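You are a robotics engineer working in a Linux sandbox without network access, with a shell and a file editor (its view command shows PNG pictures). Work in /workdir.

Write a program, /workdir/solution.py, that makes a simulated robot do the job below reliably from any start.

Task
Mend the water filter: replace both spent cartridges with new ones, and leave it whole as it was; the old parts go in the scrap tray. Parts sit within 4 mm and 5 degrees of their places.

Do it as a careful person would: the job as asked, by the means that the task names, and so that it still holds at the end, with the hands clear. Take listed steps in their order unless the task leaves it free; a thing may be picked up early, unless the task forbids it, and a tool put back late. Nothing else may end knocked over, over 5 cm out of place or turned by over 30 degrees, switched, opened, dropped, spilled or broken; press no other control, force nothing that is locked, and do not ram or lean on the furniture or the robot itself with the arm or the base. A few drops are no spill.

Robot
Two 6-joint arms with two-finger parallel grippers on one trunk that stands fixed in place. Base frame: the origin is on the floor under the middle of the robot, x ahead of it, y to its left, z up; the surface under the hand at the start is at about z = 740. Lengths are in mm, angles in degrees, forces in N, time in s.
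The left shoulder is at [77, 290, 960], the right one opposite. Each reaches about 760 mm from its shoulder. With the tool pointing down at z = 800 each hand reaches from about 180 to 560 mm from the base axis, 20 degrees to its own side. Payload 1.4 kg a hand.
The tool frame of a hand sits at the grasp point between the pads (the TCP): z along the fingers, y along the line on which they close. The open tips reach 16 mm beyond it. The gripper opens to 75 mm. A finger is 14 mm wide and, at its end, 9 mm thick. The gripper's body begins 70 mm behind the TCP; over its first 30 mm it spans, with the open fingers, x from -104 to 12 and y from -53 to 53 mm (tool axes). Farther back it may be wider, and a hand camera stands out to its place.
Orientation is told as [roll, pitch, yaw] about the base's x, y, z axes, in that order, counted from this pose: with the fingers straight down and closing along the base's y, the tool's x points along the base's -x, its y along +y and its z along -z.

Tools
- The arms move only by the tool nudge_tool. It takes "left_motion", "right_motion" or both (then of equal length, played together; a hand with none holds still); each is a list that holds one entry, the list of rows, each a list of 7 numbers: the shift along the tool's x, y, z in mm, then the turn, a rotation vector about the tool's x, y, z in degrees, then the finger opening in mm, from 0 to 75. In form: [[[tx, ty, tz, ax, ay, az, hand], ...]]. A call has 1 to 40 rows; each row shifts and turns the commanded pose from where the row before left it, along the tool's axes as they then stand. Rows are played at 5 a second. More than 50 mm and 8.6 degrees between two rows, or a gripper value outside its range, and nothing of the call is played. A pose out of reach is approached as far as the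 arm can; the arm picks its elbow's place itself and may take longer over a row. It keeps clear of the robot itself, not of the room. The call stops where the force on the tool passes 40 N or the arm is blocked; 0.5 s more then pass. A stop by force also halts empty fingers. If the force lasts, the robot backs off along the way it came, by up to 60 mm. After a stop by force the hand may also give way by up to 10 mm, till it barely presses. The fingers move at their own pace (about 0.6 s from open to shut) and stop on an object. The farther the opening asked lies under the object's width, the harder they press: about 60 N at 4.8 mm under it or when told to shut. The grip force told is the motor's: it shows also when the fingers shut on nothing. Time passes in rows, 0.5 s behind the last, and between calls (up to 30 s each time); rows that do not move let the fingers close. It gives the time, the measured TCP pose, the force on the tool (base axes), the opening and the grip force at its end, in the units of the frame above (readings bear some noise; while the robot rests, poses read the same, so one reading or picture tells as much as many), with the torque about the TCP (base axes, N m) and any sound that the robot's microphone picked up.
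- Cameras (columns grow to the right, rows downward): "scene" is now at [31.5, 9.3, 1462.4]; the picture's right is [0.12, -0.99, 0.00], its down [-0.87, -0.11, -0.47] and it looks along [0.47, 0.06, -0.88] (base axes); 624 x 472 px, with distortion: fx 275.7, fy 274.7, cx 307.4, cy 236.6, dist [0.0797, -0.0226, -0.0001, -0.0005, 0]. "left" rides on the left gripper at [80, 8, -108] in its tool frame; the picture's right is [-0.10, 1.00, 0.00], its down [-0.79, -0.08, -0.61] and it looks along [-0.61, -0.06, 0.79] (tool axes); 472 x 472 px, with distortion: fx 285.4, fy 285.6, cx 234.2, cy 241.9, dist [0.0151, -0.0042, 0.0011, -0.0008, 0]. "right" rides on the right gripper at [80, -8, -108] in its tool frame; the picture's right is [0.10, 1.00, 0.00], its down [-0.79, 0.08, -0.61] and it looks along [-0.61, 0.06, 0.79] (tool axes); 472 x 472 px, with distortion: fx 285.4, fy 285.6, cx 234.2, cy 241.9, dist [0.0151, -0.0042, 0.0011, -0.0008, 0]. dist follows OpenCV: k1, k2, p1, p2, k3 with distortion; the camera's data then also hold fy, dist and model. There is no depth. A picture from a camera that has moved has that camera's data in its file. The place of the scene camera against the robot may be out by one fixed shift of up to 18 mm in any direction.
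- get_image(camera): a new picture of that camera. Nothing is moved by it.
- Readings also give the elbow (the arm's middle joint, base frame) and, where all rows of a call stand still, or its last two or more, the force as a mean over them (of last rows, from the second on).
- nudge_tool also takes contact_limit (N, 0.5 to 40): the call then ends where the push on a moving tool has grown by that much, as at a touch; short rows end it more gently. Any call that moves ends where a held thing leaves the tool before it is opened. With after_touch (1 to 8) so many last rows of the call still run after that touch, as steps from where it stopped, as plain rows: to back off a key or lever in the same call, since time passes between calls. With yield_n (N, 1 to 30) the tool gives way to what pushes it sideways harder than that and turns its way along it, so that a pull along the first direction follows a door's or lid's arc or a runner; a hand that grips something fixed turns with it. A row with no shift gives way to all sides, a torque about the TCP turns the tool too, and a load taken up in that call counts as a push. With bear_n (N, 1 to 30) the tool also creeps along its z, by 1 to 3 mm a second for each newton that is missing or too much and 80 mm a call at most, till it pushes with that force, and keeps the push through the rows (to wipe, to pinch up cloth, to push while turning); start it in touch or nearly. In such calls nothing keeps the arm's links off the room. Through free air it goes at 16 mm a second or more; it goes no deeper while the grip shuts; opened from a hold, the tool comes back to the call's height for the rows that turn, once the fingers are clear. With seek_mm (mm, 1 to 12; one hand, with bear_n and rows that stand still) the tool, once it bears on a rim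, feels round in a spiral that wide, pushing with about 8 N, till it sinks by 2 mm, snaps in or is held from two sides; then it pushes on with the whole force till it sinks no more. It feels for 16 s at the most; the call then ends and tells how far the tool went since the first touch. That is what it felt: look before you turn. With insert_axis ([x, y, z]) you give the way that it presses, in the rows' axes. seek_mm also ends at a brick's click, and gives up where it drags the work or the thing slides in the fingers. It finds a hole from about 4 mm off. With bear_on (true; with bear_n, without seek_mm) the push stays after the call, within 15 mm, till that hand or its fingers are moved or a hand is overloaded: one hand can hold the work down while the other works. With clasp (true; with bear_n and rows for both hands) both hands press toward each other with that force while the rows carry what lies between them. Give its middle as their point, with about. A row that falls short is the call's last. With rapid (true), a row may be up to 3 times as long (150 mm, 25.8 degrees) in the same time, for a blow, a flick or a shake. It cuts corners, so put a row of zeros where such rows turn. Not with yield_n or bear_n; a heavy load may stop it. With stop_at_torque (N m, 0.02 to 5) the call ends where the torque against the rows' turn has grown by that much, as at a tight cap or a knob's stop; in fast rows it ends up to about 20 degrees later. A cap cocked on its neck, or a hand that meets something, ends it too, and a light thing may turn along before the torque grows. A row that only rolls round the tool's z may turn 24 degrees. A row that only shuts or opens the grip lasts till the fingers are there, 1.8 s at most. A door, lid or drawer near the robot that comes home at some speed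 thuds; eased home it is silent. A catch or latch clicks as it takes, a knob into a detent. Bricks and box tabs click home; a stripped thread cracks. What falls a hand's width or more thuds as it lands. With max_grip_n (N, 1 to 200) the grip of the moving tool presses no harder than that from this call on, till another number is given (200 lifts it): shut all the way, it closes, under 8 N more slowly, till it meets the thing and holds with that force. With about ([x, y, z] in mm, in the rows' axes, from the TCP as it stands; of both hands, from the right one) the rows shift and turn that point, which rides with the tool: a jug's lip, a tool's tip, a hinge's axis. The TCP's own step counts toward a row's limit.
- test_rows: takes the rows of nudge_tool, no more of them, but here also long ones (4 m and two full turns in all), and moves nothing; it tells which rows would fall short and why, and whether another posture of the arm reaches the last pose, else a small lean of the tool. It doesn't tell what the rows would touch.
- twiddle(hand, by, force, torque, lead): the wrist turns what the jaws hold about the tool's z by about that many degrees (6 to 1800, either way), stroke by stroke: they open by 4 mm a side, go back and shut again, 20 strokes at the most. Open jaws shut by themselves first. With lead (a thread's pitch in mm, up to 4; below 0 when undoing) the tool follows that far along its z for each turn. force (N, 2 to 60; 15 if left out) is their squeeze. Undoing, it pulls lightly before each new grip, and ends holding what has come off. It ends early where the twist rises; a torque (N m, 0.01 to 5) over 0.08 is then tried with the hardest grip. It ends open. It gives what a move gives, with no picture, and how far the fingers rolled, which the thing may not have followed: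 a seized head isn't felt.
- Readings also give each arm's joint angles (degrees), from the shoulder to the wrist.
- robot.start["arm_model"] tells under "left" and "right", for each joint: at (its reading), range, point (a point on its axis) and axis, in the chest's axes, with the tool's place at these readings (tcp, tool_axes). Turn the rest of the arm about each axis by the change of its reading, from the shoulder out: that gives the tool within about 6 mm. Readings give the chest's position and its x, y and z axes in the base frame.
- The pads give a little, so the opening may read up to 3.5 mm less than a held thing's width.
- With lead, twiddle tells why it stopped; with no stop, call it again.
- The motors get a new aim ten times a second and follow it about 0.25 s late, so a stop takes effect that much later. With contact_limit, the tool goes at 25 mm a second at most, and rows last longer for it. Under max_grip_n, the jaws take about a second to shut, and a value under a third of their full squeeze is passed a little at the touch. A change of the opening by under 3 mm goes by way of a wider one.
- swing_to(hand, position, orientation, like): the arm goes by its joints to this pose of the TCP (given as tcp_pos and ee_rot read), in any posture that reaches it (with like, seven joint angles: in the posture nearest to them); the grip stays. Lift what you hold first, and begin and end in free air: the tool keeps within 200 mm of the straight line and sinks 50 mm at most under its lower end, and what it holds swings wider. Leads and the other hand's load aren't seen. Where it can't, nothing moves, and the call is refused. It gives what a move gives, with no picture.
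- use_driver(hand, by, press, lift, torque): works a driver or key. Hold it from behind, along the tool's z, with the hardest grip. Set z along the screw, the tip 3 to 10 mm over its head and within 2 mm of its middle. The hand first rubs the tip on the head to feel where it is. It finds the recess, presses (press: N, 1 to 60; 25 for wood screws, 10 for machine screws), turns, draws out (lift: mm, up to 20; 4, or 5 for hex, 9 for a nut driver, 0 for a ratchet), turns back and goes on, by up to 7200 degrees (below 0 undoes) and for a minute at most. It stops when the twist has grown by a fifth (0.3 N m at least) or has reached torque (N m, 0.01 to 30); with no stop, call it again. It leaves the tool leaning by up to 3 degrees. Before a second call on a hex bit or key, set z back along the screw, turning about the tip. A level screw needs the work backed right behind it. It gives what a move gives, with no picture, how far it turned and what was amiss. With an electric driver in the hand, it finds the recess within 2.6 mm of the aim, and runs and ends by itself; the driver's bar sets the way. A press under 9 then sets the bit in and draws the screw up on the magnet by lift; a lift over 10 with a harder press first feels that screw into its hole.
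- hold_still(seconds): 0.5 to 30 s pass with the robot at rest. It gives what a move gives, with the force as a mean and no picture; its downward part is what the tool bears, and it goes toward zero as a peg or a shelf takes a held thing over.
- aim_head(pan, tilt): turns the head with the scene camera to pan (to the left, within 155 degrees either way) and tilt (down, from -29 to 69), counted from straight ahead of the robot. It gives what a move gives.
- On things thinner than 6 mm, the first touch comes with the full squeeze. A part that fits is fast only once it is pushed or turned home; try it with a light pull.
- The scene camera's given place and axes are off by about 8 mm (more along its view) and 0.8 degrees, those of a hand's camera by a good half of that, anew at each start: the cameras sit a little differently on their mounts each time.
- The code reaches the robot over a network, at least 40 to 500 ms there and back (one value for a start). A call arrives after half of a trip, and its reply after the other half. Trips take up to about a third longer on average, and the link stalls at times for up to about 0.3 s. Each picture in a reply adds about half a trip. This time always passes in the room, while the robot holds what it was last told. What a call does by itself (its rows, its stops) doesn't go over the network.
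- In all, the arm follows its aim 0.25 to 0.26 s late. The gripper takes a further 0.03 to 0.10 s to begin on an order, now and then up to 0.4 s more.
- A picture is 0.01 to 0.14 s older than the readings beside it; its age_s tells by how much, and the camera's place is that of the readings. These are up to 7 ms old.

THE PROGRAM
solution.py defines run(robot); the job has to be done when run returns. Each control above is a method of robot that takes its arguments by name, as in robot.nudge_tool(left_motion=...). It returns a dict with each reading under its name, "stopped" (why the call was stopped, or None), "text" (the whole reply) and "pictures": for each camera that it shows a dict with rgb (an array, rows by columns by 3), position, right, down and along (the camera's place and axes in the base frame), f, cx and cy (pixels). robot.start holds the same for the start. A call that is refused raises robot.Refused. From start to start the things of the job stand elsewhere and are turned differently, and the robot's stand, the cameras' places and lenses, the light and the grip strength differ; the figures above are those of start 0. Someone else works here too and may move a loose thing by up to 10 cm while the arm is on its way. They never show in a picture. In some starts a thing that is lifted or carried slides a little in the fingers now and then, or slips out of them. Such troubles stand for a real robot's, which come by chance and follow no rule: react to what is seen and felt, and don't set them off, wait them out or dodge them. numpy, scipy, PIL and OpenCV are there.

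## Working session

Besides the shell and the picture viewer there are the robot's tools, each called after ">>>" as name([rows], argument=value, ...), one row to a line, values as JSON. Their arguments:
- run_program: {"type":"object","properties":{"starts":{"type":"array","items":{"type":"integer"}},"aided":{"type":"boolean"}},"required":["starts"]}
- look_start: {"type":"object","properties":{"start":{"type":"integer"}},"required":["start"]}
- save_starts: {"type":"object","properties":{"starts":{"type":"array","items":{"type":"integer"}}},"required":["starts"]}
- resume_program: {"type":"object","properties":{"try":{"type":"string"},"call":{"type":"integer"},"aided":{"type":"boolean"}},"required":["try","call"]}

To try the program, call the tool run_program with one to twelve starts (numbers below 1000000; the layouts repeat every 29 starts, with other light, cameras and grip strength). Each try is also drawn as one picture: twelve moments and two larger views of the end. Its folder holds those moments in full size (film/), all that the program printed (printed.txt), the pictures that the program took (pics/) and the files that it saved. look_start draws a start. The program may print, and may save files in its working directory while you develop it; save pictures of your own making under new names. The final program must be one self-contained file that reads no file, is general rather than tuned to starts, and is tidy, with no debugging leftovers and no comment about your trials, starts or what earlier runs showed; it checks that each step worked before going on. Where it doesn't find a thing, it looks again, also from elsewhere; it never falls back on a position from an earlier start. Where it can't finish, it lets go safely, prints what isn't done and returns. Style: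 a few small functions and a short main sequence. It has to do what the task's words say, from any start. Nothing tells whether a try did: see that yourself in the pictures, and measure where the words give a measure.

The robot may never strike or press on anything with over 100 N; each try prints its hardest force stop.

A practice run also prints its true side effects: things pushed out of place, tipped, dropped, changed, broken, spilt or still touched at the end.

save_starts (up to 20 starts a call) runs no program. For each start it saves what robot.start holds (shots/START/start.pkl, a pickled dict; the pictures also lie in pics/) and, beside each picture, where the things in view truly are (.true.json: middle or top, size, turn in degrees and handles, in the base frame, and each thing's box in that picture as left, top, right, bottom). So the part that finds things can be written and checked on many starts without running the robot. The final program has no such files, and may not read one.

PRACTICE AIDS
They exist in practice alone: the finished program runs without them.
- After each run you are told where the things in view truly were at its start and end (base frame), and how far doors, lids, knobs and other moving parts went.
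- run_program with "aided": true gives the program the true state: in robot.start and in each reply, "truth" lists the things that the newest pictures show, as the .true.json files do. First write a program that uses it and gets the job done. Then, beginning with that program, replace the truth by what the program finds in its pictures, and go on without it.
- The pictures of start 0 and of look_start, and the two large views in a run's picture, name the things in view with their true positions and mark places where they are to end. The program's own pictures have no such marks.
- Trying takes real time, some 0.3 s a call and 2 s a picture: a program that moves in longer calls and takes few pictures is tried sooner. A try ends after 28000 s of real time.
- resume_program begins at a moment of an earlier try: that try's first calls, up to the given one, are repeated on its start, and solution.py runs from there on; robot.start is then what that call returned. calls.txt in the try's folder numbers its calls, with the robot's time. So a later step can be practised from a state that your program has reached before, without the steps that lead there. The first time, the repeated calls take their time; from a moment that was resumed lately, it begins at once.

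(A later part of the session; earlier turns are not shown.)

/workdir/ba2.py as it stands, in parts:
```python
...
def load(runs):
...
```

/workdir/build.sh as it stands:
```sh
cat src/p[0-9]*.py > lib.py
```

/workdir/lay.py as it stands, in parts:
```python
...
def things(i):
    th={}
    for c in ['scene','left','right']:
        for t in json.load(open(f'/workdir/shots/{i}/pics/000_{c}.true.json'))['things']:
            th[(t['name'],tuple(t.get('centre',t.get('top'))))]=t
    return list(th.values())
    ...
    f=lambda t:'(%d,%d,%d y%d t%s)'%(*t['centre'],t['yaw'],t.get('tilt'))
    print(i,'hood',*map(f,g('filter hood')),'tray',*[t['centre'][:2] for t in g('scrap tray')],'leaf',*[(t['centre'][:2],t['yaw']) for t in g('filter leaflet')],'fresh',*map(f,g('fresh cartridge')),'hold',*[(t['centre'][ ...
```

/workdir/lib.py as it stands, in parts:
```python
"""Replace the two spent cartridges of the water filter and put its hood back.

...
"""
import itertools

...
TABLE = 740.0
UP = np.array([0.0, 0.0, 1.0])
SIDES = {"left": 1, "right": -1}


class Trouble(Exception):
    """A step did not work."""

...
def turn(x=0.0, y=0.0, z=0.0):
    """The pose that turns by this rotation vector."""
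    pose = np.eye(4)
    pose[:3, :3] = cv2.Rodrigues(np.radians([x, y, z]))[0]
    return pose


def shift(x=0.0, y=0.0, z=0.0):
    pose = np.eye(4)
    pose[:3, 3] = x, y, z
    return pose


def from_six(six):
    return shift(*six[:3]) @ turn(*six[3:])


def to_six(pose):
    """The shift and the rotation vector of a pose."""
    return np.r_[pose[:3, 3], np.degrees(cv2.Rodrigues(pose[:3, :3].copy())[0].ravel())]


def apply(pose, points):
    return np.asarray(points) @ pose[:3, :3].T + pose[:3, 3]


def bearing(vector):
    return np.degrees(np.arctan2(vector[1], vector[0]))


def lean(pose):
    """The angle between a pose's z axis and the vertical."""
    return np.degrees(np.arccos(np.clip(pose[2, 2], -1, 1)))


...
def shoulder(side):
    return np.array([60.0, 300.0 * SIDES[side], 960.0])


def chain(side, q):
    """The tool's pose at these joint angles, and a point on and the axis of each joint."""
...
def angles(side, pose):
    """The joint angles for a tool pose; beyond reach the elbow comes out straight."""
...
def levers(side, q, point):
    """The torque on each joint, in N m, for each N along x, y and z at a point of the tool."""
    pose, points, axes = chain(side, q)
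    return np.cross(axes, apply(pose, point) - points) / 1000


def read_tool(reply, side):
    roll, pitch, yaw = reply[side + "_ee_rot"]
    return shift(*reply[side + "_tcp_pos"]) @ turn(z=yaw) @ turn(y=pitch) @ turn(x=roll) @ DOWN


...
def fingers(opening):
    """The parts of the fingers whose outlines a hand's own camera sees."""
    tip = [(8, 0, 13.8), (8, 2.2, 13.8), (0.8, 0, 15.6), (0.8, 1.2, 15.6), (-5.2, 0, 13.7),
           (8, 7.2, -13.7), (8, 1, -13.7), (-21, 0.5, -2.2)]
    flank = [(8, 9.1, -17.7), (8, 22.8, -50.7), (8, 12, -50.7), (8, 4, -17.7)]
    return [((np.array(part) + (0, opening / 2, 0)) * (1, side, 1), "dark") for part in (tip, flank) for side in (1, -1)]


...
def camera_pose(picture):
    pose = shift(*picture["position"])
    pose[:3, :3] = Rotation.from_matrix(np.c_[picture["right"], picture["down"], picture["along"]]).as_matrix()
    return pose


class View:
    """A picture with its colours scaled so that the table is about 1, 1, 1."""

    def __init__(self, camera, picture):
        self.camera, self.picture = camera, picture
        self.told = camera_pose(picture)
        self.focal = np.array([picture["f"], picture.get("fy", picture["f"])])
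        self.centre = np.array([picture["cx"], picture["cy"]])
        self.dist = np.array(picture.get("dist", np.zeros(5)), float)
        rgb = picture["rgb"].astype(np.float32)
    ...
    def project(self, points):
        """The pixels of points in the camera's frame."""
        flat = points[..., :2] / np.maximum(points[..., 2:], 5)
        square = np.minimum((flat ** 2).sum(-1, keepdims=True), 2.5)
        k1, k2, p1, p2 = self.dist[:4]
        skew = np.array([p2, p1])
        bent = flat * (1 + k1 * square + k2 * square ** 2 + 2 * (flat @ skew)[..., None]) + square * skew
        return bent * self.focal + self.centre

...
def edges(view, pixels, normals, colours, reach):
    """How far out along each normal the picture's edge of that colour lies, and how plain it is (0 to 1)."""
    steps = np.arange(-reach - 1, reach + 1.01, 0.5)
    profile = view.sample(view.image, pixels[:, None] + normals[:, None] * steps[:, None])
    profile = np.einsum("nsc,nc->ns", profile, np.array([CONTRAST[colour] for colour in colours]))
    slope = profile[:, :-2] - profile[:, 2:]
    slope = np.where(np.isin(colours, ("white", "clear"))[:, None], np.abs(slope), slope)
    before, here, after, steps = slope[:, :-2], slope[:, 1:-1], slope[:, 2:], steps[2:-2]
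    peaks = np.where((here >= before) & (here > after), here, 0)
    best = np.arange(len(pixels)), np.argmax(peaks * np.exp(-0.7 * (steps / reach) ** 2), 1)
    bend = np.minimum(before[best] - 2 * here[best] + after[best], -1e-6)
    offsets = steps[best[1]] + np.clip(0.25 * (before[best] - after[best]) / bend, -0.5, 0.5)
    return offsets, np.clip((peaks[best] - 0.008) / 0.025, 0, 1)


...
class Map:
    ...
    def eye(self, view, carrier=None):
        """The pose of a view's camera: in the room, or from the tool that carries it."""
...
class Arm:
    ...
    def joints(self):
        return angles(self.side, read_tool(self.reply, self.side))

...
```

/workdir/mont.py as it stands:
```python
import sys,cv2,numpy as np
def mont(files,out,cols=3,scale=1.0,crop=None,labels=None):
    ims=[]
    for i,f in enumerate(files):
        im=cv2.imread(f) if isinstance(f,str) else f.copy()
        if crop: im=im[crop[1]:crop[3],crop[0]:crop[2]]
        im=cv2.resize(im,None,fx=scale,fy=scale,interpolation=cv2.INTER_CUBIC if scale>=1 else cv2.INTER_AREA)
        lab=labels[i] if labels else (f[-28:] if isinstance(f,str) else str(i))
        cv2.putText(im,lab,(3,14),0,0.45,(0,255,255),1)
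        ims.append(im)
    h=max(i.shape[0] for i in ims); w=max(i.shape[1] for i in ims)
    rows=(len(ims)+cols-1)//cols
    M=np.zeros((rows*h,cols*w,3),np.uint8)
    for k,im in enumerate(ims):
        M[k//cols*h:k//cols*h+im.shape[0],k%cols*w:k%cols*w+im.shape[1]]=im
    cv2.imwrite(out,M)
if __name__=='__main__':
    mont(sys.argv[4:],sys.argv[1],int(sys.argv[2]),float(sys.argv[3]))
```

View /workdir/v/a.png

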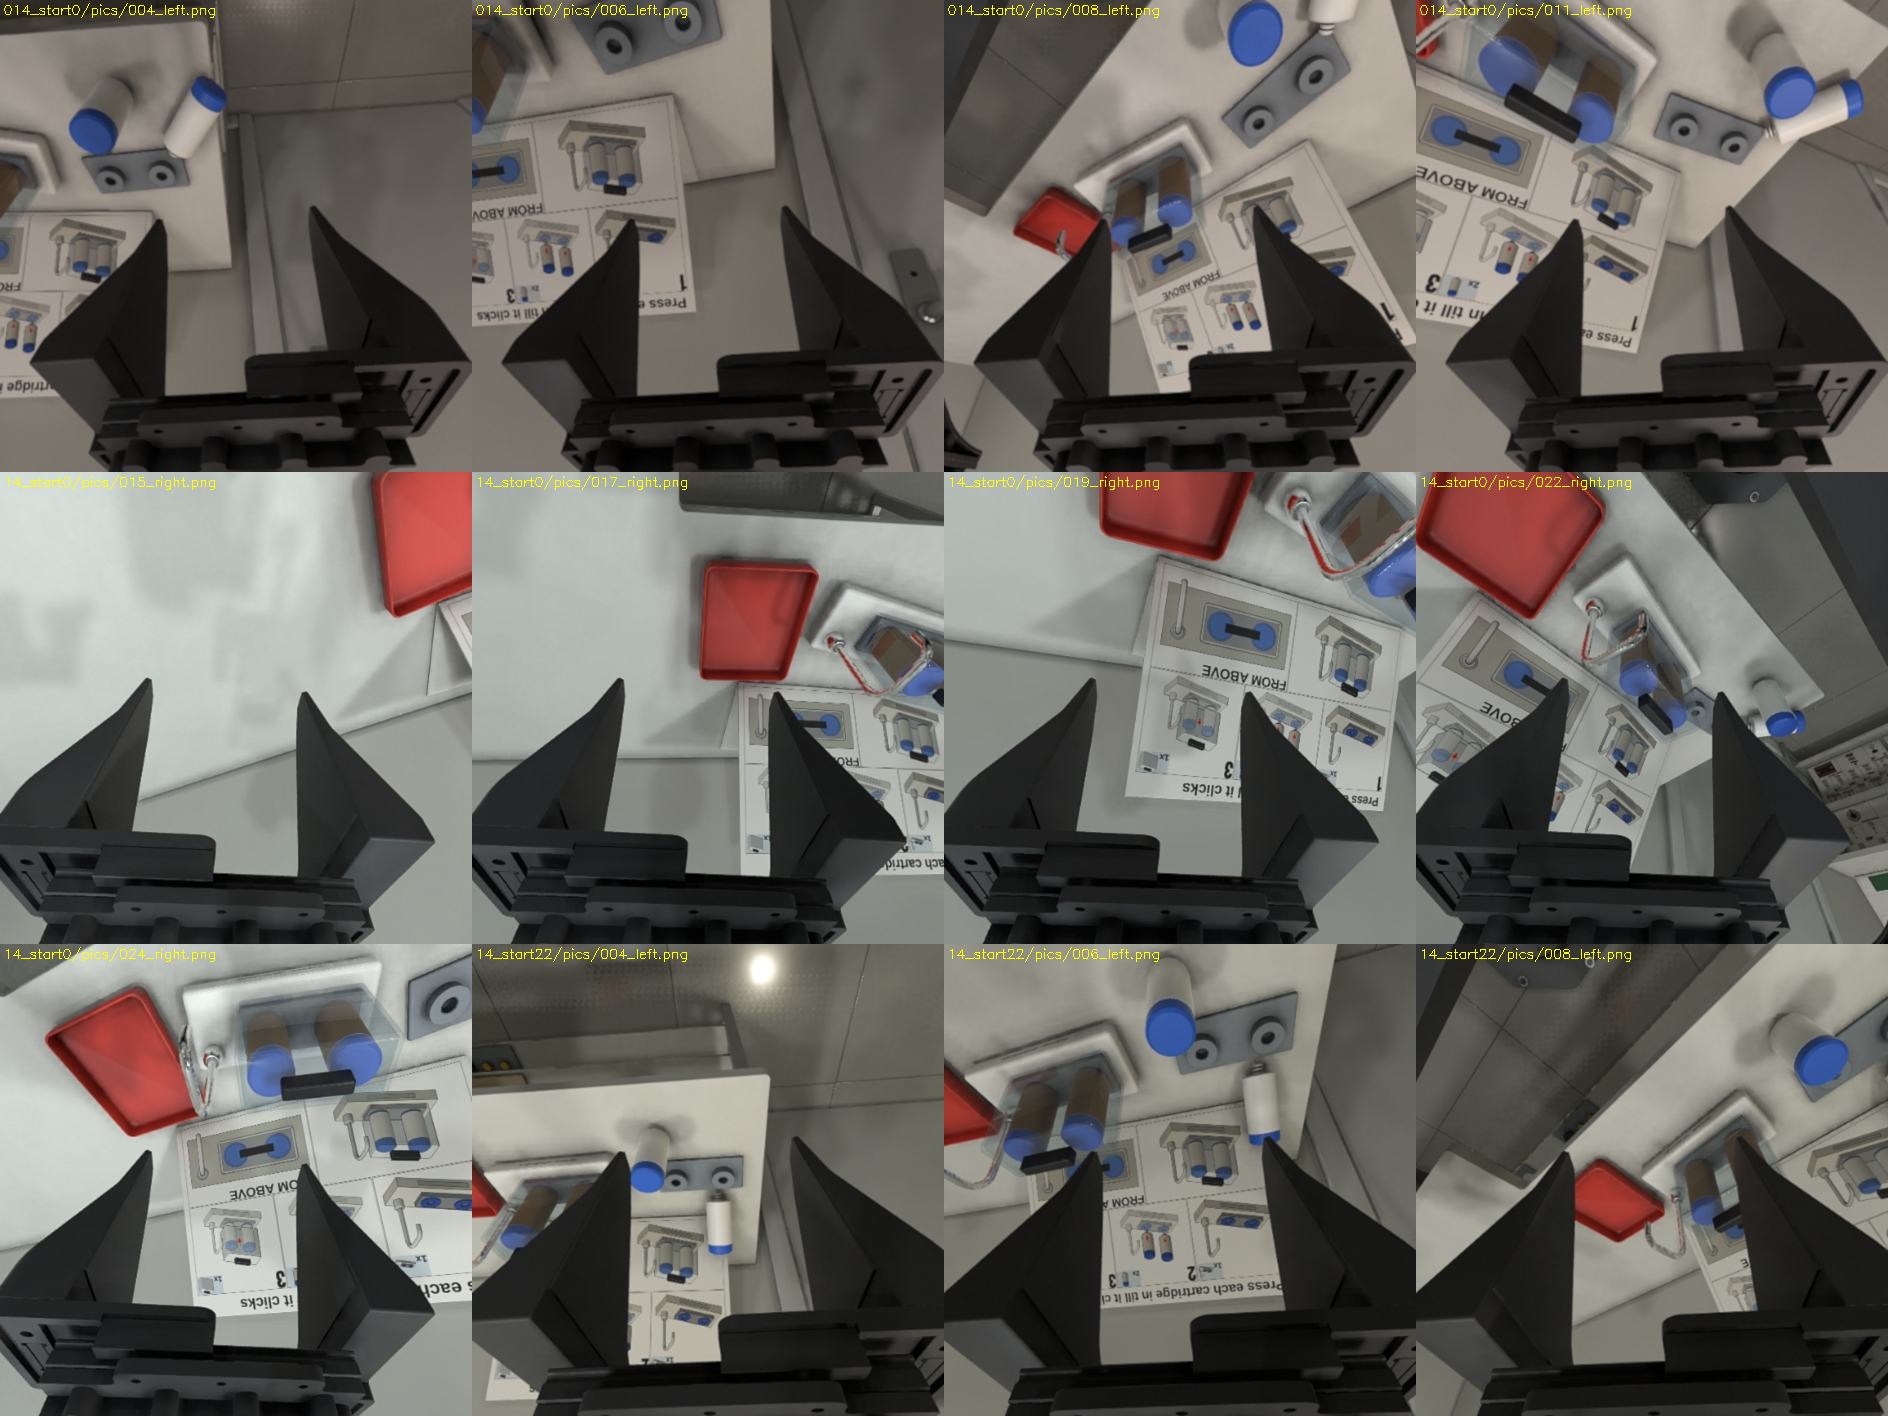

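```bash
cd /workdir && mkdir -p old && cp -r src old/src_v1 && cp lib.py old/lib_v1.py && cp dev.py old/dev_v1.py && cat > src/p2.py <<'E'

# ------------------------------------------------------------------ shapes
# A solid is the convex hull of its corners. The looks of a thing are solids with a colour,
# its bulk is what the arms keep clear of, and its stances are the ways it may rest on the
# table: (pose, turns about the vertical, spread).

Kind = namedtuple("Kind", "looks bulk stances")


def lathe(*rings, x=0.0, count=40):
    around = (np.arange(count) + 0.5) * 2 * np.pi / count
    return np.vstack([np.c_[x + r * np.cos(around), r * np.sin(around), np.full(count, z)] for r, z in rings])


def slab(length, width, bottom, top, radius, taper=0.0):
    corners = lathe((radius - taper, bottom), (radius, top), count=16)
    corners[:, :2] += np.sign(corners[:, :2]) * (length / 2 - radius, width / 2 - radius)
    return corners


def box(xs, ys, zs):
    return np.array(list(itertools.product(xs, ys, zs)), float)


def rod(start, end, radius):
    ball = lathe((0.5, -0.87), (1, 0), (0.5, 0.87), count=8) * radius
    return np.vstack([ball + start, ball + end])


def jaws(parts, opening):
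    return [(np.array(part) + (0, opening / 2, 0)) * (1, side, 1) for part in parts for side in (1, -1)]


def cartridge(colour):
    """A cartridge, counted from the middle of its cap."""
    looks = [(lathe((21.6, -8.4), (21.6, 6.2), (19.3, 8.5)), "blue"), (lathe((21.6, -84.2), (21.6, -8.4)), colour)]
    stances = [(shift(z=100.5), [0], (12, 12, 4, 0.7, 0.7, 0)),
               (shift(z=23) @ turn(y=90), range(0, 360, 20), (3, 12, 12, 12, 4, 0))]
    stances += [(shift(z=height) @ turn(y=angle), range(0, 360, 20), (12, 12, 12, 12, 12, 0))
                for height, angle in ((48, 70), (76, 45))]
    return Kind(looks, [lathe((22, -84), (22, 8.5), count=16), lathe((7, -100.5), (7, -84), count=8)], stances)


def leaflet():
    """The leaning card with the two blue circles of its drawing; the wall stands behind it."""
    card = shift(0, -96.5, 2) @ turn(x=64)
    circles = [(apply(card, lathe((19.5, 0), x=x) + (0, 72, 0)), "blue") for x in (53, 121)]
    sheet = apply(card, box((-210, 210), (0, 297), [0]))
    bulk = [np.vstack([sheet, box((-210, 210), [97], [0])]), box((-900, 900), (120, 200), (0, 700))]
    return Kind(circles + [(sheet, "white")], bulk, [(np.eye(4), range(-114, -60, 6), FLAT)])


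FLAT = (15, 15, 0.3, 0.1, 0.1, 8)
SOCKETS = [shift(37, 0, 130.5), shift(-37, 0, 130.5)]
HOOD_SEAT = shift(z=30)
KINDS = {
    "tray": Kind([(slab(141, 171, 0, 29, 13.5, taper=2.6), "red")],
                 [box((x * 64, x * 71), (-86, 86), (0, 30)) for x in (1, -1)]
                 + [box((-71, 71), (y * 79, y * 86), (0, 30)) for y in (1, -1)],
                 [(np.eye(4), range(-180, 0, 12), FLAT)]),
    "filter": Kind([(lathe((20.8, 40), (20.8, 43), x=x), "blue") for x in (37, -37)]
                   + [(slab(128, 53, 30.2, 39.8, 2), "grey")],
                   [box((-82, 126), (-45, 45), (0, 30)), box((-65, 65), (-27, 27), (30, 43)),
                    box((93, 107), (-56, 28), (30, 177))],
                   [(np.eye(4), range(-160, -15, 8), FLAT)]),
    "hood": Kind([(slab(59, 13, 120.8, 138.2, 2), "black"), (slab(135, 60, 0, 120.8, 2), "clear")],
                 [box((-68, 68), (-30, 30), (0, 121)), box((-30, 30), (-7, 7), (121, 139))],
                 [(np.eye(4), range(-180, 0, 10), (15, 15, 1, 0.3, 0.3, 8))]),
    "leaflet": leaflet(),
    "holder": Kind([(slab(151, 71, 0, 5, 2), "grey")],
                   [box((-75, 75), (-35, 35), (0, 5))] + [lathe((17, 5), (17, 22), x=x, count=12) for x in (37, -37)],
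                   [(np.eye(4), range(-180, 0, 12), FLAT)]),
    "spent": cartridge("brown"),
    "fresh": cartridge("white"),
}

FINGER_LOOKS = [[(8, 0, 13.8), (8, 2.2, 13.8), (0.8, 0, 15.6), (0.8, 1.2, 15.6), (-5.2, 0, 13.7),
                 (8, 7.2, -13.7), (8, 1, -13.7), (-21, 0.5, -2.2)],
                [(8, 9.1, -17.7), (8, 22.8, -50.7), (8, 12, -50.7), (8, 4, -17.7)]]
FINGER_BULK = [[(8, 0, 14), (8, 2.5, 14), (1, 0, 16), (-5, 0, 14), (8, 0, -14), (8, 7.5, -14), (-33, 0, -14), (-33, 3, -14)],
               [(8, 0, -14), (8, 7.5, -14), (-33, 0, -14), (-33, 3, -14), (8, 23, -51), (8, 23, -70), (8, 2, -70), (-84, 2, -64)]]
PALM = box((-104, 12), (-56, 56), (-100, -60))
HAND_BULK = [PALM, box((-84, 0), (-42, 42), (-200, -100)), box((58, 102), (-28, 28), (-130, -90)),
             box((0, 70), (-15, 15), (-135, -105))]


def kind_of(name):
    return KINDS[name.split()[0]]


def arm_bulk(side, pose, opening):
    """The solids of an arm whose tool is at this pose: fingers, hand, wrist, forearm, upper arm."""
    points = chain(side, angles(side, pose))[1]
    links = [rod(points[k], points[k + 1], radius) for k, radius in ((3, 50), (2, 55), (1, 55))]
    return [apply(pose, solid) for solid in jaws(FINGER_BULK, opening) + HAND_BULK] + links

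E
sed -i 's/^import itertools$/import itertools\nfrom collections import namedtuple/' src/p1.py
cat > src/p3.py <<'E'

# ---------------------------------------------------------------- pictures

CONTRAST = {"blue": (-1, 0, 1), "red": (1, -1, 0), "brown": (1, 0, -1), "black": (-0.33, -0.34, -0.33),
            "grey": (-0.33, -0.34, -0.33), "white": (0.33, 0.34, 0.33), "clear": (0.33, 0.34, 0.33)}
COLOURS = list(CONTRAST)
PALE = [COLOURS.index("white"), COLOURS.index("clear")]
Fit = namedtuple("Fit", "pose information vector shown agreed")


def camera_pose(picture):
    pose = shift(*picture["position"])
    pose[:3, :3] = Rotation.from_matrix(np.c_[picture["right"], picture["down"], picture["along"]]).as_matrix()
    return pose


def colour_masks(image):
    """Which of the colours each pixel may be."""
    red, green, blue = np.moveaxis(np.log(image + 0.03), 2, 0)
    light, plain = image.mean(2), np.abs(blue - red) < 0.33
    masks = {"blue": blue - red > 0.33, "red": red - green > 0.6, "brown": (red - blue > 0.2) & (red - green < 0.6),
             "black": light < 0.4, "grey": plain & (light < 0.8) & (light > 0.15), "white": plain & (light > 0.4),
             "clear": light > 0}
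    return np.array([masks[colour] for colour in COLOURS])


class View:
    """A picture with its colours scaled so that the table is about 1, 1, 1."""

    def __init__(self, camera, picture):
        self.camera, self.told = camera, camera_pose(picture)
        self.focal = np.array([picture["f"], picture.get("fy", picture["f"])])
        self.centre = np.array([picture["cx"], picture["cy"]])
        self.dist = np.array(picture.get("dist", np.zeros(5)), float)
        rgb = picture["rgb"].astype(np.float32)
        light = rgb.mean(2)
        self.image = cv2.GaussianBlur(rgb / np.median(rgb[light >= np.percentile(light, 70)], 0), (0, 0), 0.7)
        self.masks = colour_masks(self.image)
        self.hidden = np.zeros(light.shape, np.uint8)

    def project(self, points):
        """The pixels of points in the camera's frame."""
        flat = points[..., :2] / np.maximum(points[..., 2:], 5)
        square = np.minimum((flat ** 2).sum(-1, keepdims=True), 2.5)
        k1, k2, p1, p2 = self.dist[:4]
        skew = np.array([p2, p1])
        bent = flat * (1 + k1 * square + k2 * square ** 2 + 2 * (flat @ skew)[..., None]) + square * skew
        return bent * self.focal + self.centre

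    def ray(self, pixel):
        lens = np.array([[self.focal[0], 0, self.centre[0]], [0, self.focal[1], self.centre[1]], [0, 0, 1]])
        return np.r_[cv2.undistortPoints(np.array([[pixel]], float), lens, self.dist).ravel(), 1]

    def cells(self, pixels):
        """The rows and columns of pixels, kept within the picture."""
        return tuple(np.clip(pixels[:, ::-1].round().astype(int), 0, np.array(self.hidden.shape) - 1).T)

    def shows(self, colours, pixels):
        return self.masks[(colours, *self.cells(pixels))]

    def paint(self, mask, points, rim=5):
        """Mark a solid, with a rim, in a mask."""
        if points[:, 2].max() > 15:
            hull = cv2.convexHull(np.clip(self.project(points[points[:, 2] > 15]), -3000, 3000).round().astype(np.int32))
            cv2.fillConvexPoly(mask, hull, 1)
            cv2.polylines(mask, [hull], True, 1, rim)


def layered(view, pose, looks, others):
    """The solids of a thing, each with the mask of what the arms and nearer solids hide of it."""
    solids = [(apply(pose, corners), k) for k, (corners, _) in enumerate(looks)] + [(points, None) for points in others]
    hidden, layers = view.hidden.copy(), [None] * len(looks)
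    for points, k in sorted(solids, key=lambda solid: norm(solid[0], axis=1).max()):
        if k is not None:
            layers[k] = (looks[k][0], COLOURS.index(looks[k][1]), hidden.copy())
        if k is None or looks[k][1] != "clear":
            view.paint(hidden, points)
    return layers


def outline(view, pose, layers):
    """The visible outline of a thing: points on it, their normals in the picture, their colours and solids."""
    found = [(np.zeros((0, 3)), np.zeros((0, 2)), np.zeros(0, int), np.zeros(0, int))]
    for index, (corners, colour, hidden) in enumerate(layers):
        points = apply(pose, corners)
        if points[:, 2].min() < 15:
            continue
        flat = points[:, :2] / points[:, 2:] * view.focal
        ring = cv2.convexHull(flat.astype(np.float32), returnPoints=False).ravel()
        ring = np.r_[ring, ring[0]]
        length = np.r_[0, np.cumsum(norm(np.diff(flat[ring], axis=0), axis=1))]
        along = np.arange(1, length[-1], max(2.5, length[-1] / 150))
        edge = np.searchsorted(length, along) - 1
        first, second = ring[edge], ring[edge + 1]
        part = (along - length[edge]) / (length[edge + 1] - length[edge])
        part = part * points[first, 2] / (part * points[first, 2] + (1 - part) * points[second, 2])
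        spots = corners[first] + (corners[second] - corners[first]) * part[:, None]
        normals = (flat[second] - flat[first])[:, ::-1] * (1, -1)
        normals /= norm(normals, axis=1)[:, None]
        free = hidden[view.cells(view.project(apply(pose, spots)))] == 0
        found.append((spots[free], normals[free], np.full(free.sum(), colour), np.full(free.sum(), index)))
    return [np.concatenate(column) for column in zip(*found)]


def edges(view, pixels, normals, colours, reach):
    """How far out along each normal the picture's edge of that colour lies, and how plain it is (0 to 1)."""
    steps = np.arange(-reach - 1, reach + 1.01, 0.5)
    lines = (pixels[:, None] + normals[:, None] * steps[:, None]).astype(np.float32)
    profile = cv2.remap(view.image, lines, None, cv2.INTER_LINEAR, borderMode=cv2.BORDER_REPLICATE)
    profile = np.einsum("nsc,nc->ns", profile, np.array(list(CONTRAST.values()))[colours])
    slope = profile[:, :-2] - profile[:, 2:]
    slope = np.where(np.isin(colours, PALE)[:, None], np.abs(slope), slope)
    before, here, after, steps = slope[:, :-2], slope[:, 1:-1], slope[:, 2:], steps[2:-2]
    peaks = np.where((here >= before) & (here > after), here, 0)
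    best = np.arange(len(pixels)), np.argmax(peaks * np.exp(-0.7 * (steps / reach) ** 2), 1)
    bend = np.minimum(before[best] - 2 * here[best] + after[best], -1e-6)
    offsets = steps[best[1]] + np.clip(0.25 * (before[best] - after[best]) / bend, -0.5, 0.5)
    inside = view.shows(colours, pixels + normals * (offsets - 2)[:, None])
    return offsets, np.clip((peaks[best] - 0.008) / 0.025, 0, 1) * inside


def fit(view, guess, looks, others, doubt, reach):
    """Snap a thing onto the picture's edges, from a guess with the covariance doubt.

    Gives its pose in the camera's frame, what the picture alone says of a step from there
    (information matrix and vector), and for each solid how many outline points show and agree.
    """
    step, firm = np.zeros(6), inv(doubt + np.eye(6) * 1e-4)
    for reach in [*np.geomspace(reach, 2, 2 + int(2.5 * np.log(reach / 2))), 2]:
        pose = guess @ from_six(step)
        spots, normals, colours, solids = outline(view, pose, layered(view, pose, looks, others))
        if len(spots) < 15:
            return Fit(pose, np.zeros((6, 6)), np.zeros(6), np.zeros(len(looks)), np.zeros(len(looks)))
        pixels = view.project(apply(pose, spots))
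        offsets, plain = edges(view, pixels, normals, colours, reach)
        tried = [view.project(apply(guess @ from_six(step + small), spots)) for small in np.eye(6) * 0.1]
        slopes = ((np.array(tried) - pixels) * normals).sum(-1).T * 10
        target = offsets + slopes @ step
        for width in (reach, 0.3 * reach, 0.3 * reach, 0.3 * reach):
            weights = plain / (1 + ((target - slopes @ step) / width) ** 2) / (0.5 * reach) ** 2
            information, vector = (slopes.T * weights) @ slopes, (slopes.T * weights) @ target
            step = np.linalg.solve(information + firm, vector)
    agree = (np.abs(target - slopes @ step) < 1) & (plain > 0.3)
    return Fit(guess @ from_six(step), information, vector - information @ step,
               np.bincount(solids, minlength=len(looks)), np.bincount(solids, agree, len(looks)))

E
python - <<'E'
import pickle
L=pickle.load(open('/workdir/runs/014_start0/log.pkl','rb'))
for n,k,r in L[:6]: print(n,{a:(b if not isinstance(b,list) else '..') for a,b in k.items()},[a for a in r if 'left' not in a and 'right' not in a],list(r['pictures']))
print([a for a in L[4][2] if 'left' in a or 'right' in a]); print([a for a in L[3][2] if 'left' in a or 'right' in a])
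import glob
for f in sorted(glob.glob('/workdir/runs/*/log.pkl')): 
    L=pickle.load(open(f,'rb'));print(f.split('/')[3],len(L),sum(len(r['pictures']) for n,k,r in L),'truth' in L[0][2],end=' | ')
E
```

```text
start {} ['stopped', 'text', 'time_s', 'chest position', 'chest axes', 'head pan, tilt', 'truth', 'pictures', 'arm_model'] ['scene', 'right', 'left']
nudge_tool {'right_motion': '..'} ['stopped', 'text', 'time_s', 'chest position', 'chest axes', 'head pan, tilt', 'truth', 'pictures'] []
nudge_tool {'left_motion': '..'} ['stopped', 'text', 'time_s', 'chest position', 'chest axes', 'head pan, tilt', 'truth', 'pictures'] []
get_image {'camera': 'left'} ['stopped', 'text', 'taken', 'truth', 'pictures'] ['left']
nudge_tool {'left_motion': '..'} ['stopped', 'text', 'time_s', 'chest position', 'chest axes', 'head pan, tilt', 'truth', 'pictures'] []
get_image {'camera': 'left'} ['stopped', 'text', 'taken', 'truth', 'pictures'] ['left']
['left_tcp_pos', 'left_ee_rot', 'left_wrist_force', 'left_torque', 'left_width', 'left_finger_force', 'left_joint angles', 'left_elbow', 'right_tcp_pos', 'right_ee_rot', 'right_wrist_force', 'right_torque', 'right_width', 'right_finger_force', 'right_joint angles', 'right_elbow', "left joints allow a turn about the tool's z of"]
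[]Traceback (most recent call last):
  File "<stdin>", line 7, in <module>
  File "<stdin>", line 7, in <genexpr>
ValueError: too many values to unpack (expected 3)
```

```bash
cd /workdir && git init -q . 2>/dev/null; cp src/p4.py src/p6.py && cat > src/p4.py <<'E'

# --------------------------------------------------------------------- map

class Map:
    """A Kalman filter over six numbers for each name: the errors of the arms and cameras, the poses of things.

    The pose of a thing counts from its carrier: the filter, a hand, or (None) the room.
    """

    def __init__(self, start):
        self.first, self.slot, self.carrier, self.mount = {}, {}, {}, {}
        self.mean, self.cov = np.zeros(0), np.zeros((0, 0))
        self.note(start)
        self.put("scene", (12, 12, 15, 0.8, 0.8, 0.8))
        for side in SIDES:
            self.mount[side] = inv(read_tool(start, side)) @ camera_pose(start["pictures"][side])
            self.put(side + " camera", (3.5, 3.5, 6, 0.3, 0.3, 0.3))
            self.put(side + " foot", (5, 5, 3, 0.25, 0.25, 0.3), turn(y=-0.85))
            self.put(side + " joints", (0.4, 0.5, 0.6, 2, 2.5, 2))
            self.put(side + " sag", (0.01, 1, 1.5, 2.5, 4, 2), mean=(0, 0.3, 0.5, 2, 6, 0))
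            self.put(side + " play", np.zeros(6))

    def note(self, reply):
        self.joints = {side: angles(side, read_tool(reply, side)) for side in SIDES}
        self.width = {side: reply[side + "_width"] for side in SIDES}

    def put(self, name, spread, pose=np.eye(4), mean=0):
        """Begin anew with the numbers of a name."""
        if name not in self.slot:
            self.slot[name] = np.arange(6) + len(self.mean)
            self.mean, self.cov = np.pad(self.mean, (0, 6)), np.pad(self.cov, (0, 6))
        slot = self.slot[name]
        self.first[name], self.mean[slot] = pose, mean
        self.cov[slot], self.cov[:, slot] = 0, 0
        self.loosen(name, spread)

    def loosen(self, name, spread):
        self.cov[self.slot[name], self.slot[name]] += np.square(spread)

    def pose(self, name):
        return self.first[name] @ from_six(self.mean[self.slot[name]])

    def set(self, name, spread, place, carrier=None):
        """Record that a thing is at this place in the room, and what carries it."""
        self.put(name, spread, inv(self.place(carrier)) @ place)
        self.carrier[name] = carrier

    def place(self, name):
        """The pose of a thing or a tool in the room."""
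        if name in SIDES:
            return self.tool(name, self.joints[name])
        return self.place(self.carrier[name]) @ self.pose(name) if name else np.eye(4)

    def load(self, carrier):
        return [name for name in self.carrier if self.carrier[name] == carrier]

    def foot(self, side):
        return shift(*shoulder(side)) @ self.pose(side + " foot") @ shift(*-shoulder(side))

    def joint_errors(self, side, q):
        droop = -levers(side, q, (-35, 0, -95))[:, 2]
        return self.mean[self.slot[side + " joints"]] + self.mean[self.slot[side + " sag"]] * droop

    def tool(self, side, q):
        """Where the tool truly is when the joints read q."""
        return self.foot(side) @ chain(side, q + self.joint_errors(side, q))[0] @ self.pose(side + " play")

    def reading(self, side, pose):
        """What the joints read when the tool truly is at this pose."""
        q = angles(side, inv(self.foot(side)) @ pose @ inv(self.pose(side + " play")))
        return q - self.joint_errors(side, q)

    def eye(self, view):
        """The pose of the camera of the newest view."""
        if view.camera == "scene":
            return view.told @ self.pose("scene")
        return self.place(view.camera) @ self.mount[view.camera] @ self.pose(view.camera + " camera")

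    def expect(self, view, name):
        """The pose of a thing or a tool in a view, and how it changes with each number of the map."""
        pose, slopes = inv(self.eye(view)) @ self.place(name), np.zeros((6, len(self.mean)))
        for key in self.slot:
            if key == name or key.split()[0] in (view.camera, self.carrier.get(name)):
                for index in self.slot[key]:
                    self.mean[index] += 0.05
                    slopes[:, index] = to_six(inv(self.eye(view) @ pose) @ self.place(name)) / 0.05
                    self.mean[index] -= 0.05
        return pose, slopes

    def learn(self, expected, slopes, found, limit=40):
        """Take in a fit, unless it is more of a surprise than the limit allows."""
        miss = to_six(inv(expected) @ found.pose)
        blur = np.repeat([0.3 + 0.05 * norm(miss[:3]), 0.15 + 0.05 * norm(miss[3:])], 3)
        spread = slopes @ self.cov @ slopes.T + np.diag(blur ** 2)
        weight = inv(np.eye(6) + found.information @ spread)
        pull = weight @ (found.vector + found.information @ miss)
        self.surprise = pull @ (spread + inv(found.information + np.eye(6) * 1e-3)) @ pull
        if self.surprise > limit:
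            return False
        gain = self.cov @ slopes.T
        self.mean = self.mean + gain @ pull
        self.cov = self.cov - gain @ weight @ found.information @ gain.T
        self.cov = (self.cov + self.cov.T) / 2
        return True

E
cat > src/p5.py <<'E'

# ------------------------------------------------------------------- sight

SPENT, FRESH = ["spent 1", "spent 2"], ["fresh 1", "fresh 2"]
THINGS = ["tray", "filter", "leaflet", "holder", "hood"] + FRESH + SPENT
MOUNTED = dict(zip(SPENT + ["hood"], SOCKETS + [HOOD_SEAT]))
LOOSE = np.array([1.0, 1.0, 1.0, 0.7, 0.7, 0.7])


def gap(solids, others, directions=DIRECTIONS):
    """A lower bound on the distance between two sets of solids; below zero where they overlap."""
    tops = np.array([(corners @ directions.T).max(0) for corners in solids])
    bottoms = np.array([(corners @ directions.T).min(0) for corners in others])
    return (bottoms[None] - tops[:, None]).max(2).min()


def quality(found, looks):
    """The share of an outline that the picture bears out; faint edges count less."""
    weights = np.array([0.25 if colour in ("white", "clear", "grey") else 1 for _, colour in looks])
    return (found.agreed @ weights) / (found.shown @ weights + 6)


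class Sight:
    """Takes pictures and keeps the map up to date with them."""

    def __init__(self, robot, world):
        self.robot, self.map, self.views = robot, world, []

    def parts(self, name):
        """The things that move as one with this one, with their poses from it."""
        if name != "filter":
            return {name: np.eye(4)}
        mounted = {part: self.map.pose(part) for part in self.map.load(name)} if name in self.map.slot else MOUNTED
        return {**mounted, name: np.eye(4)}

    def looks(self, name):
        return [(apply(pose, corners), colour) for part, pose in self.parts(name).items()
                for corners, colour in kind_of(part).looks]

    def others(self, view, name):
        """The solids of all other things in the camera's frame, with their colours."""
        eye = inv(self.map.eye(view))
        return [(apply(eye @ self.map.place(other), corners), colour) for other in self.map.carrier
                if other not in self.parts(name) for corners, colour in kind_of(other).looks if colour != "clear"]

    def picture(self, camera):
        view = View(camera, self.robot.get_image(camera=camera)["pictures"][camera])
        for side in SIDES:
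            self.map.put(side + " play", (0.5, 0.5, 0.5, 0.15, 0.15, 0.15))
        view.hidden[:3] = view.hidden[-3:] = view.hidden[:, :3] = view.hidden[:, -3:] = 1
        return view

    def check_camera(self, side):
        """Find how a hand's camera sits, from the outline of its own fingers."""
        view = self.picture(side)
        looks = [(corners, "black") for corners in jaws(FINGER_LOOKS, self.map.width[side])]
        expected, slopes = self.map.expect(view, side)
        doubt = slopes @ self.map.cov @ slopes.T * 4
        fits = [fit(view, shift(*seed) @ expected, looks, [], doubt, 14)
                for seed in itertools.product((-4, 4), (-4, 4), (-9, 0, 9))]
        found = max(fits, key=lambda found: quality(found, looks))
        return quality(found, looks) > 0.4 and self.map.learn(expected, slopes, found, 60)

    def look(self, camera, wanted=THINGS):
        """Take a picture, follow the things in it and seek those wanted that it lacks; gives the things seen."""
        view = self.picture(camera)
        eye = inv(self.map.eye(view))
        for side in SIDES:
            solids = arm_bulk(side, self.map.place(side), self.map.width[side])
            for solid in solids[:5] if side == camera else solids:
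                view.paint(view.hidden, apply(eye, solid))
        free = [name for name in THINGS if self.map.carrier.get(name) != "filter"]
        seen = [name for name in free if name in self.map.carrier and self.follow(view, name)]
        for name in free:
            if name in wanted and name not in seen and self.map.carrier.get(name) is None and self.search(view, name):
                seen.append(name)
        self.views.append((view, inv(self.map.eye(view))))
        return [part for name in seen for part in self.parts(name)]

    def follow(self, view, name):
        """Fit a thing where the map has it."""
        looks = self.looks(name)
        expected, slopes = self.map.expect(view, name)
        doubt = slopes @ self.map.cov @ slopes.T * 4 + np.diag(kind_of(name).stances[0][2]) ** 2 / 50
        others = [points for points, _ in self.others(view, name)]
        reach = 3 + np.sqrt(np.trace(doubt[:3, :3])) * view.focal[0] / norm(expected[:3, 3]) / 2
        found = fit(view, expected, looks, others, doubt, min(reach, 16))
        self.log(view, name, "follow", found, looks)
        return quality(found, looks) > 0.5 and self.map.learn(expected, slopes, found)

    def guesses(self, view, name):
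        """Poses in the room that put a thing's most telling solid on a patch of its colour, and the patches' scale."""
        looks, eye = self.looks(name), self.map.eye(view)
        corners, colour = looks[0]
        scale = np.ptp(corners, axis=0)[:2].mean() * view.focal[0] / (eye[2, 3] - TABLE - 60) / 4
        taken = view.hidden.copy()
        for points, shade in self.others(view, name):
            if shade == colour:
                view.paint(taken, points)
        blurred = cv2.GaussianBlur(np.float32(view.masks[COLOURS.index(colour)] & (taken == 0)), (0, 0), scale)
        peaks = (blurred == cv2.dilate(blurred, np.ones((9, 9)))) & (blurred > 0.2) & (blurred < 0.97)
        middles = [solid.mean(0) for solid, shade in looks if shade == colour]
        guesses = []
        for row, column in sorted(np.argwhere(peaks), key=lambda peak: -blurred[tuple(peak)])[:12]:
            ray = eye[:3, :3] @ view.ray((column, row))
            for (stance, turns, spread), middle in itertools.product(kind_of(name).stances, middles):
                for pose in [shift(z=TABLE) @ turn(z=angle) @ stance for angle in turns]:
                    point = apply(pose, middle)
                    hit = eye[:3, 3] + ray * (point[2] - eye[2, 3]) / min(ray[2], -0.01)
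                    if 150 < hit[0] < 850 and abs(hit[1]) < 850:
                        guesses.append((shift(*hit - point) @ pose, np.array(spread)))
        return guesses, scale

    def search(self, view, name):
        """Seek a thing anywhere in a view, resting in any of its stances."""
        looks, eye = self.looks(name), inv(self.map.eye(view))
        others = [points for points, _ in self.others(view, name)]
        guesses, scale = self.guesses(view, name)
        bare = [(corners, COLOURS.index(colour), view.hidden) for corners, colour in looks if colour != "clear"]

        def promise(guess):
            spots, normals, colours, _ = outline(view, eye @ guess[0], bare)
            pixels, step = view.project(apply(eye @ guess[0], spots)), normals * max(1.5, 0.3 * scale)
            inside, outside = view.shows(colours, pixels - step), view.shows(colours, pixels + step)
            return np.sum(inside & (~outside | np.isin(colours, PALE))) / (len(spots) + 10)

        fits = [(fit(view, eye @ pose, looks, others, np.diag(spread ** 2 + LOOSE ** 2 * 2), max(4, scale)), pose, spread)
                for pose, spread in sorted(guesses, key=promise)[-10:]]
        for found, pose, spread in sorted(fits, key=lambda item: -quality(item[0], looks)):
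            self.log(view, name, "search", found, looks)
            if quality(found, looks) > 0.6 and self.has_room(name, inv(eye) @ found.pose):
                return self.record(view, name, found, pose, spread)
        return False

    def has_room(self, name, place):
        rest = [apply(self.map.place(other), solid) for other in self.map.carrier
                if other not in self.parts(name) for solid in kind_of(other).bulk]
        return not rest or gap([apply(place, solid) for solid in kind_of(name).bulk], rest) > -15

    def record(self, view, name, found, guess, spread):
        """Take in a thing found by a search: where the map had it after all, or at a new place."""
        if name in self.map.carrier and self.map.learn(*self.map.expect(view, name), found):
            return True
        parts = self.parts(name)
        place = self.map.eye(view) @ found.pose
        self.map.set(name, spread * 3, guess @ from_six(to_six(inv(guess) @ place) * (spread > 2)))
        for part in list(parts)[:-1]:
            self.map.set(part, np.zeros(6), self.map.place(name) @ parts[part], name)
        return self.map.learn(*self.map.expect(view, name), found, np.inf)

    def log(self, view, name, how, found, looks):
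        pass

E
python - <<'E'
s=open('/workdir/src/p1.py').read()
s=s.replace('''SIDES = {"left": 1, "right": -1}
''','''SIDES = {"left": 1, "right": -1}
DIRECTIONS = np.array([(np.cos(rise) * np.cos(angle), np.cos(rise) * np.sin(angle), np.sin(rise))
                       for rise in np.radians(np.arange(-90, 91, 10))
                       for angle in np.linspace(0, 2 * np.pi, 1 + int(59 * np.cos(rise)), endpoint=False)])
''')
open('/workdir/src/p1.py','w').write(s)
E
cat > off.py <<'E'
"""offline replay helpers"""
import sys;sys.path.insert(0,'/workdir')
from lib import *
import pickle,lay,time
from mont import mont
np.set_printoptions(precision=1,suppress=True,linewidth=200)
class Fake:
    def __init__(s,start): s.start=start;s.pics=dict(start['pictures'])
    def get_image(s,camera): return {'pictures':s.pics}
def draw(view,im,pose,looks,others,scale):
    sp,n,col,so=outline(view,pose,layered(view,pose,looks,others))
    if not len(sp): return
    px=view.project(apply(pose,sp));off,w=edges(view,px,n,col,2)
    for q,o,ww in zip(px,off,w): cv2.circle(im,tuple(((q+.5)*scale*16-8).astype(int)),14,(0,255,0) if ww>.3 and abs(o)<1 else (0,0,255),-1,cv2.LINE_AA,4)
def overlay(S,rgb,scale=1.5,bulk=False):
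    view=S.views[-1][0];m=S.map
    im=rgb[...,::-1].copy();cs=cv2.findContours(view.hidden,cv2.RETR_LIST,cv2.CHAIN_APPROX_NONE)[0];cv2.drawContours(im,cs,-1,(255,0,255),1)
    im=cv2.resize(im,None,fx=scale,fy=scale,interpolation=cv2.INTER_CUBIC);eye=inv(m.eye(view))
    for n in m.carrier:
        if m.carrier[n]!='filter': draw(view,im,eye@m.place(n),S.looks(n),[p for p,_ in S.others(view,n)],scale)
        if bulk:
            for b in kind_of(n).bulk:
                p=apply(eye@m.place(n),b)
                if p[:,2].min()>15: cv2.polylines(im,[cv2.convexHull((view.project(p)*scale).astype(np.int32))],True,(255,255,0),1)
    return im
TN={'tray':'scrap tray','filter':'water filter','leaflet':'filter leaflet','holder':'cartridge holder','hood':'filter hood','fresh':'fresh cartridge','spent':'spent cartridge'}
MID={'tray':(0,0,15),'filter':(22,0,88),'leaflet':(0,0,133),'holder':(0,0,11),'hood':(0,0,69.5),'fresh':(0,0,-46),'spent':(0,0,-46)}
def errors(m,T):
    out={}
    for n in m.carrier:
        k=n.split()[0];c=apply(m.place(n),MID[k]);ts=[t for t in T if t['name']==TN[k]]
        if ts: t=min(ts,key=lambda t:norm(c-t['centre']));out[n]=(c-t['centre'],lean(m.place(n))-(t.get('tilt')or 0) if k in('fresh','spent') else (bearing(m.place(n)[:3,0])-t['yaw']+90)%180-90)
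    return out
def fmt(E): return ' '.join('%s(%.0f,%.0f,%.0f|%.0f)'%(n.replace(' ',''),*e,a) for n,(e,a) in E.items())
E
cat > t1.py <<'E'
from off import *
ims=[]
for i in map(int,sys.argv[1:]):
    st=pickle.load(open(f'shots/{i}/start.pkl','rb'));rob=Fake(st);m=Map(st);S=Sight(rob,m);t=time.time()
    ok=[S.check_camera(h) for h in SIDES];t1=time.time()-t
    seen=S.look('scene',[n for n in THINGS if n not in MOUNTED])
    E=errors(m,lay.things(i))
    print(i,ok,'%.1f %.1fs'%(t1,time.time()-t-t1),fmt({n:E[n] for n in E if n not in MOUNTED}),[n for n in m.carrier if n not in E])
    ims.append(overlay(S,st['pictures']['scene']['rgb'],1.0))
mont(ims[:9],'v/a.png',3,1,labels=sys.argv[1:])
E
sh build.sh && python t1.py 0 4 5 17 22 9 23 24 28
```

```text
0 [True, True] 1.7 7.4s filter(19,-11,0|-1) []
4 [True, True] 1.7 4.4s tray(22,7,0|-1) filter(30,7,0|0) leaflet(33,8,-0|-4) []
5 [True, True] 1.5 8.5s tray(12,-10,0|-0) holder(7,-9,-0|1) fresh1(-72,-309,-11|45) []
17 [True, True] 1.6 8.6s tray(-23,-33,-0|0) holder(-21,-31,-0|0) fresh1(-33,-10,-7|34) fresh2(25,-128,-14|33) []
22 [True, True] 1.3 9.4s tray(-15,20,0|-0) filter(-8,19,0|0) holder(-13,23,0|-0) fresh1(-14,21,2|3) ['leaflet']
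9 [True, True] 1.5 3.8s filter(24,22,-0|-0) []
23 [True, True] 1.7 8.5s tray(13,-2,0|1) filter(27,2,0|0) fresh1(22,4,-0|1) ['leaflet']
24 [True, True] 1.4 10.3s filter(17,-4,-0|0) holder(18,-6,-0|0) fresh1(61,-7,-30|38) []
28 [True, True] 1.7 10.3s holder(-30,6,-0|0) fresh1(10,11,-26|41) fresh2(5,45,-36|43) []
```

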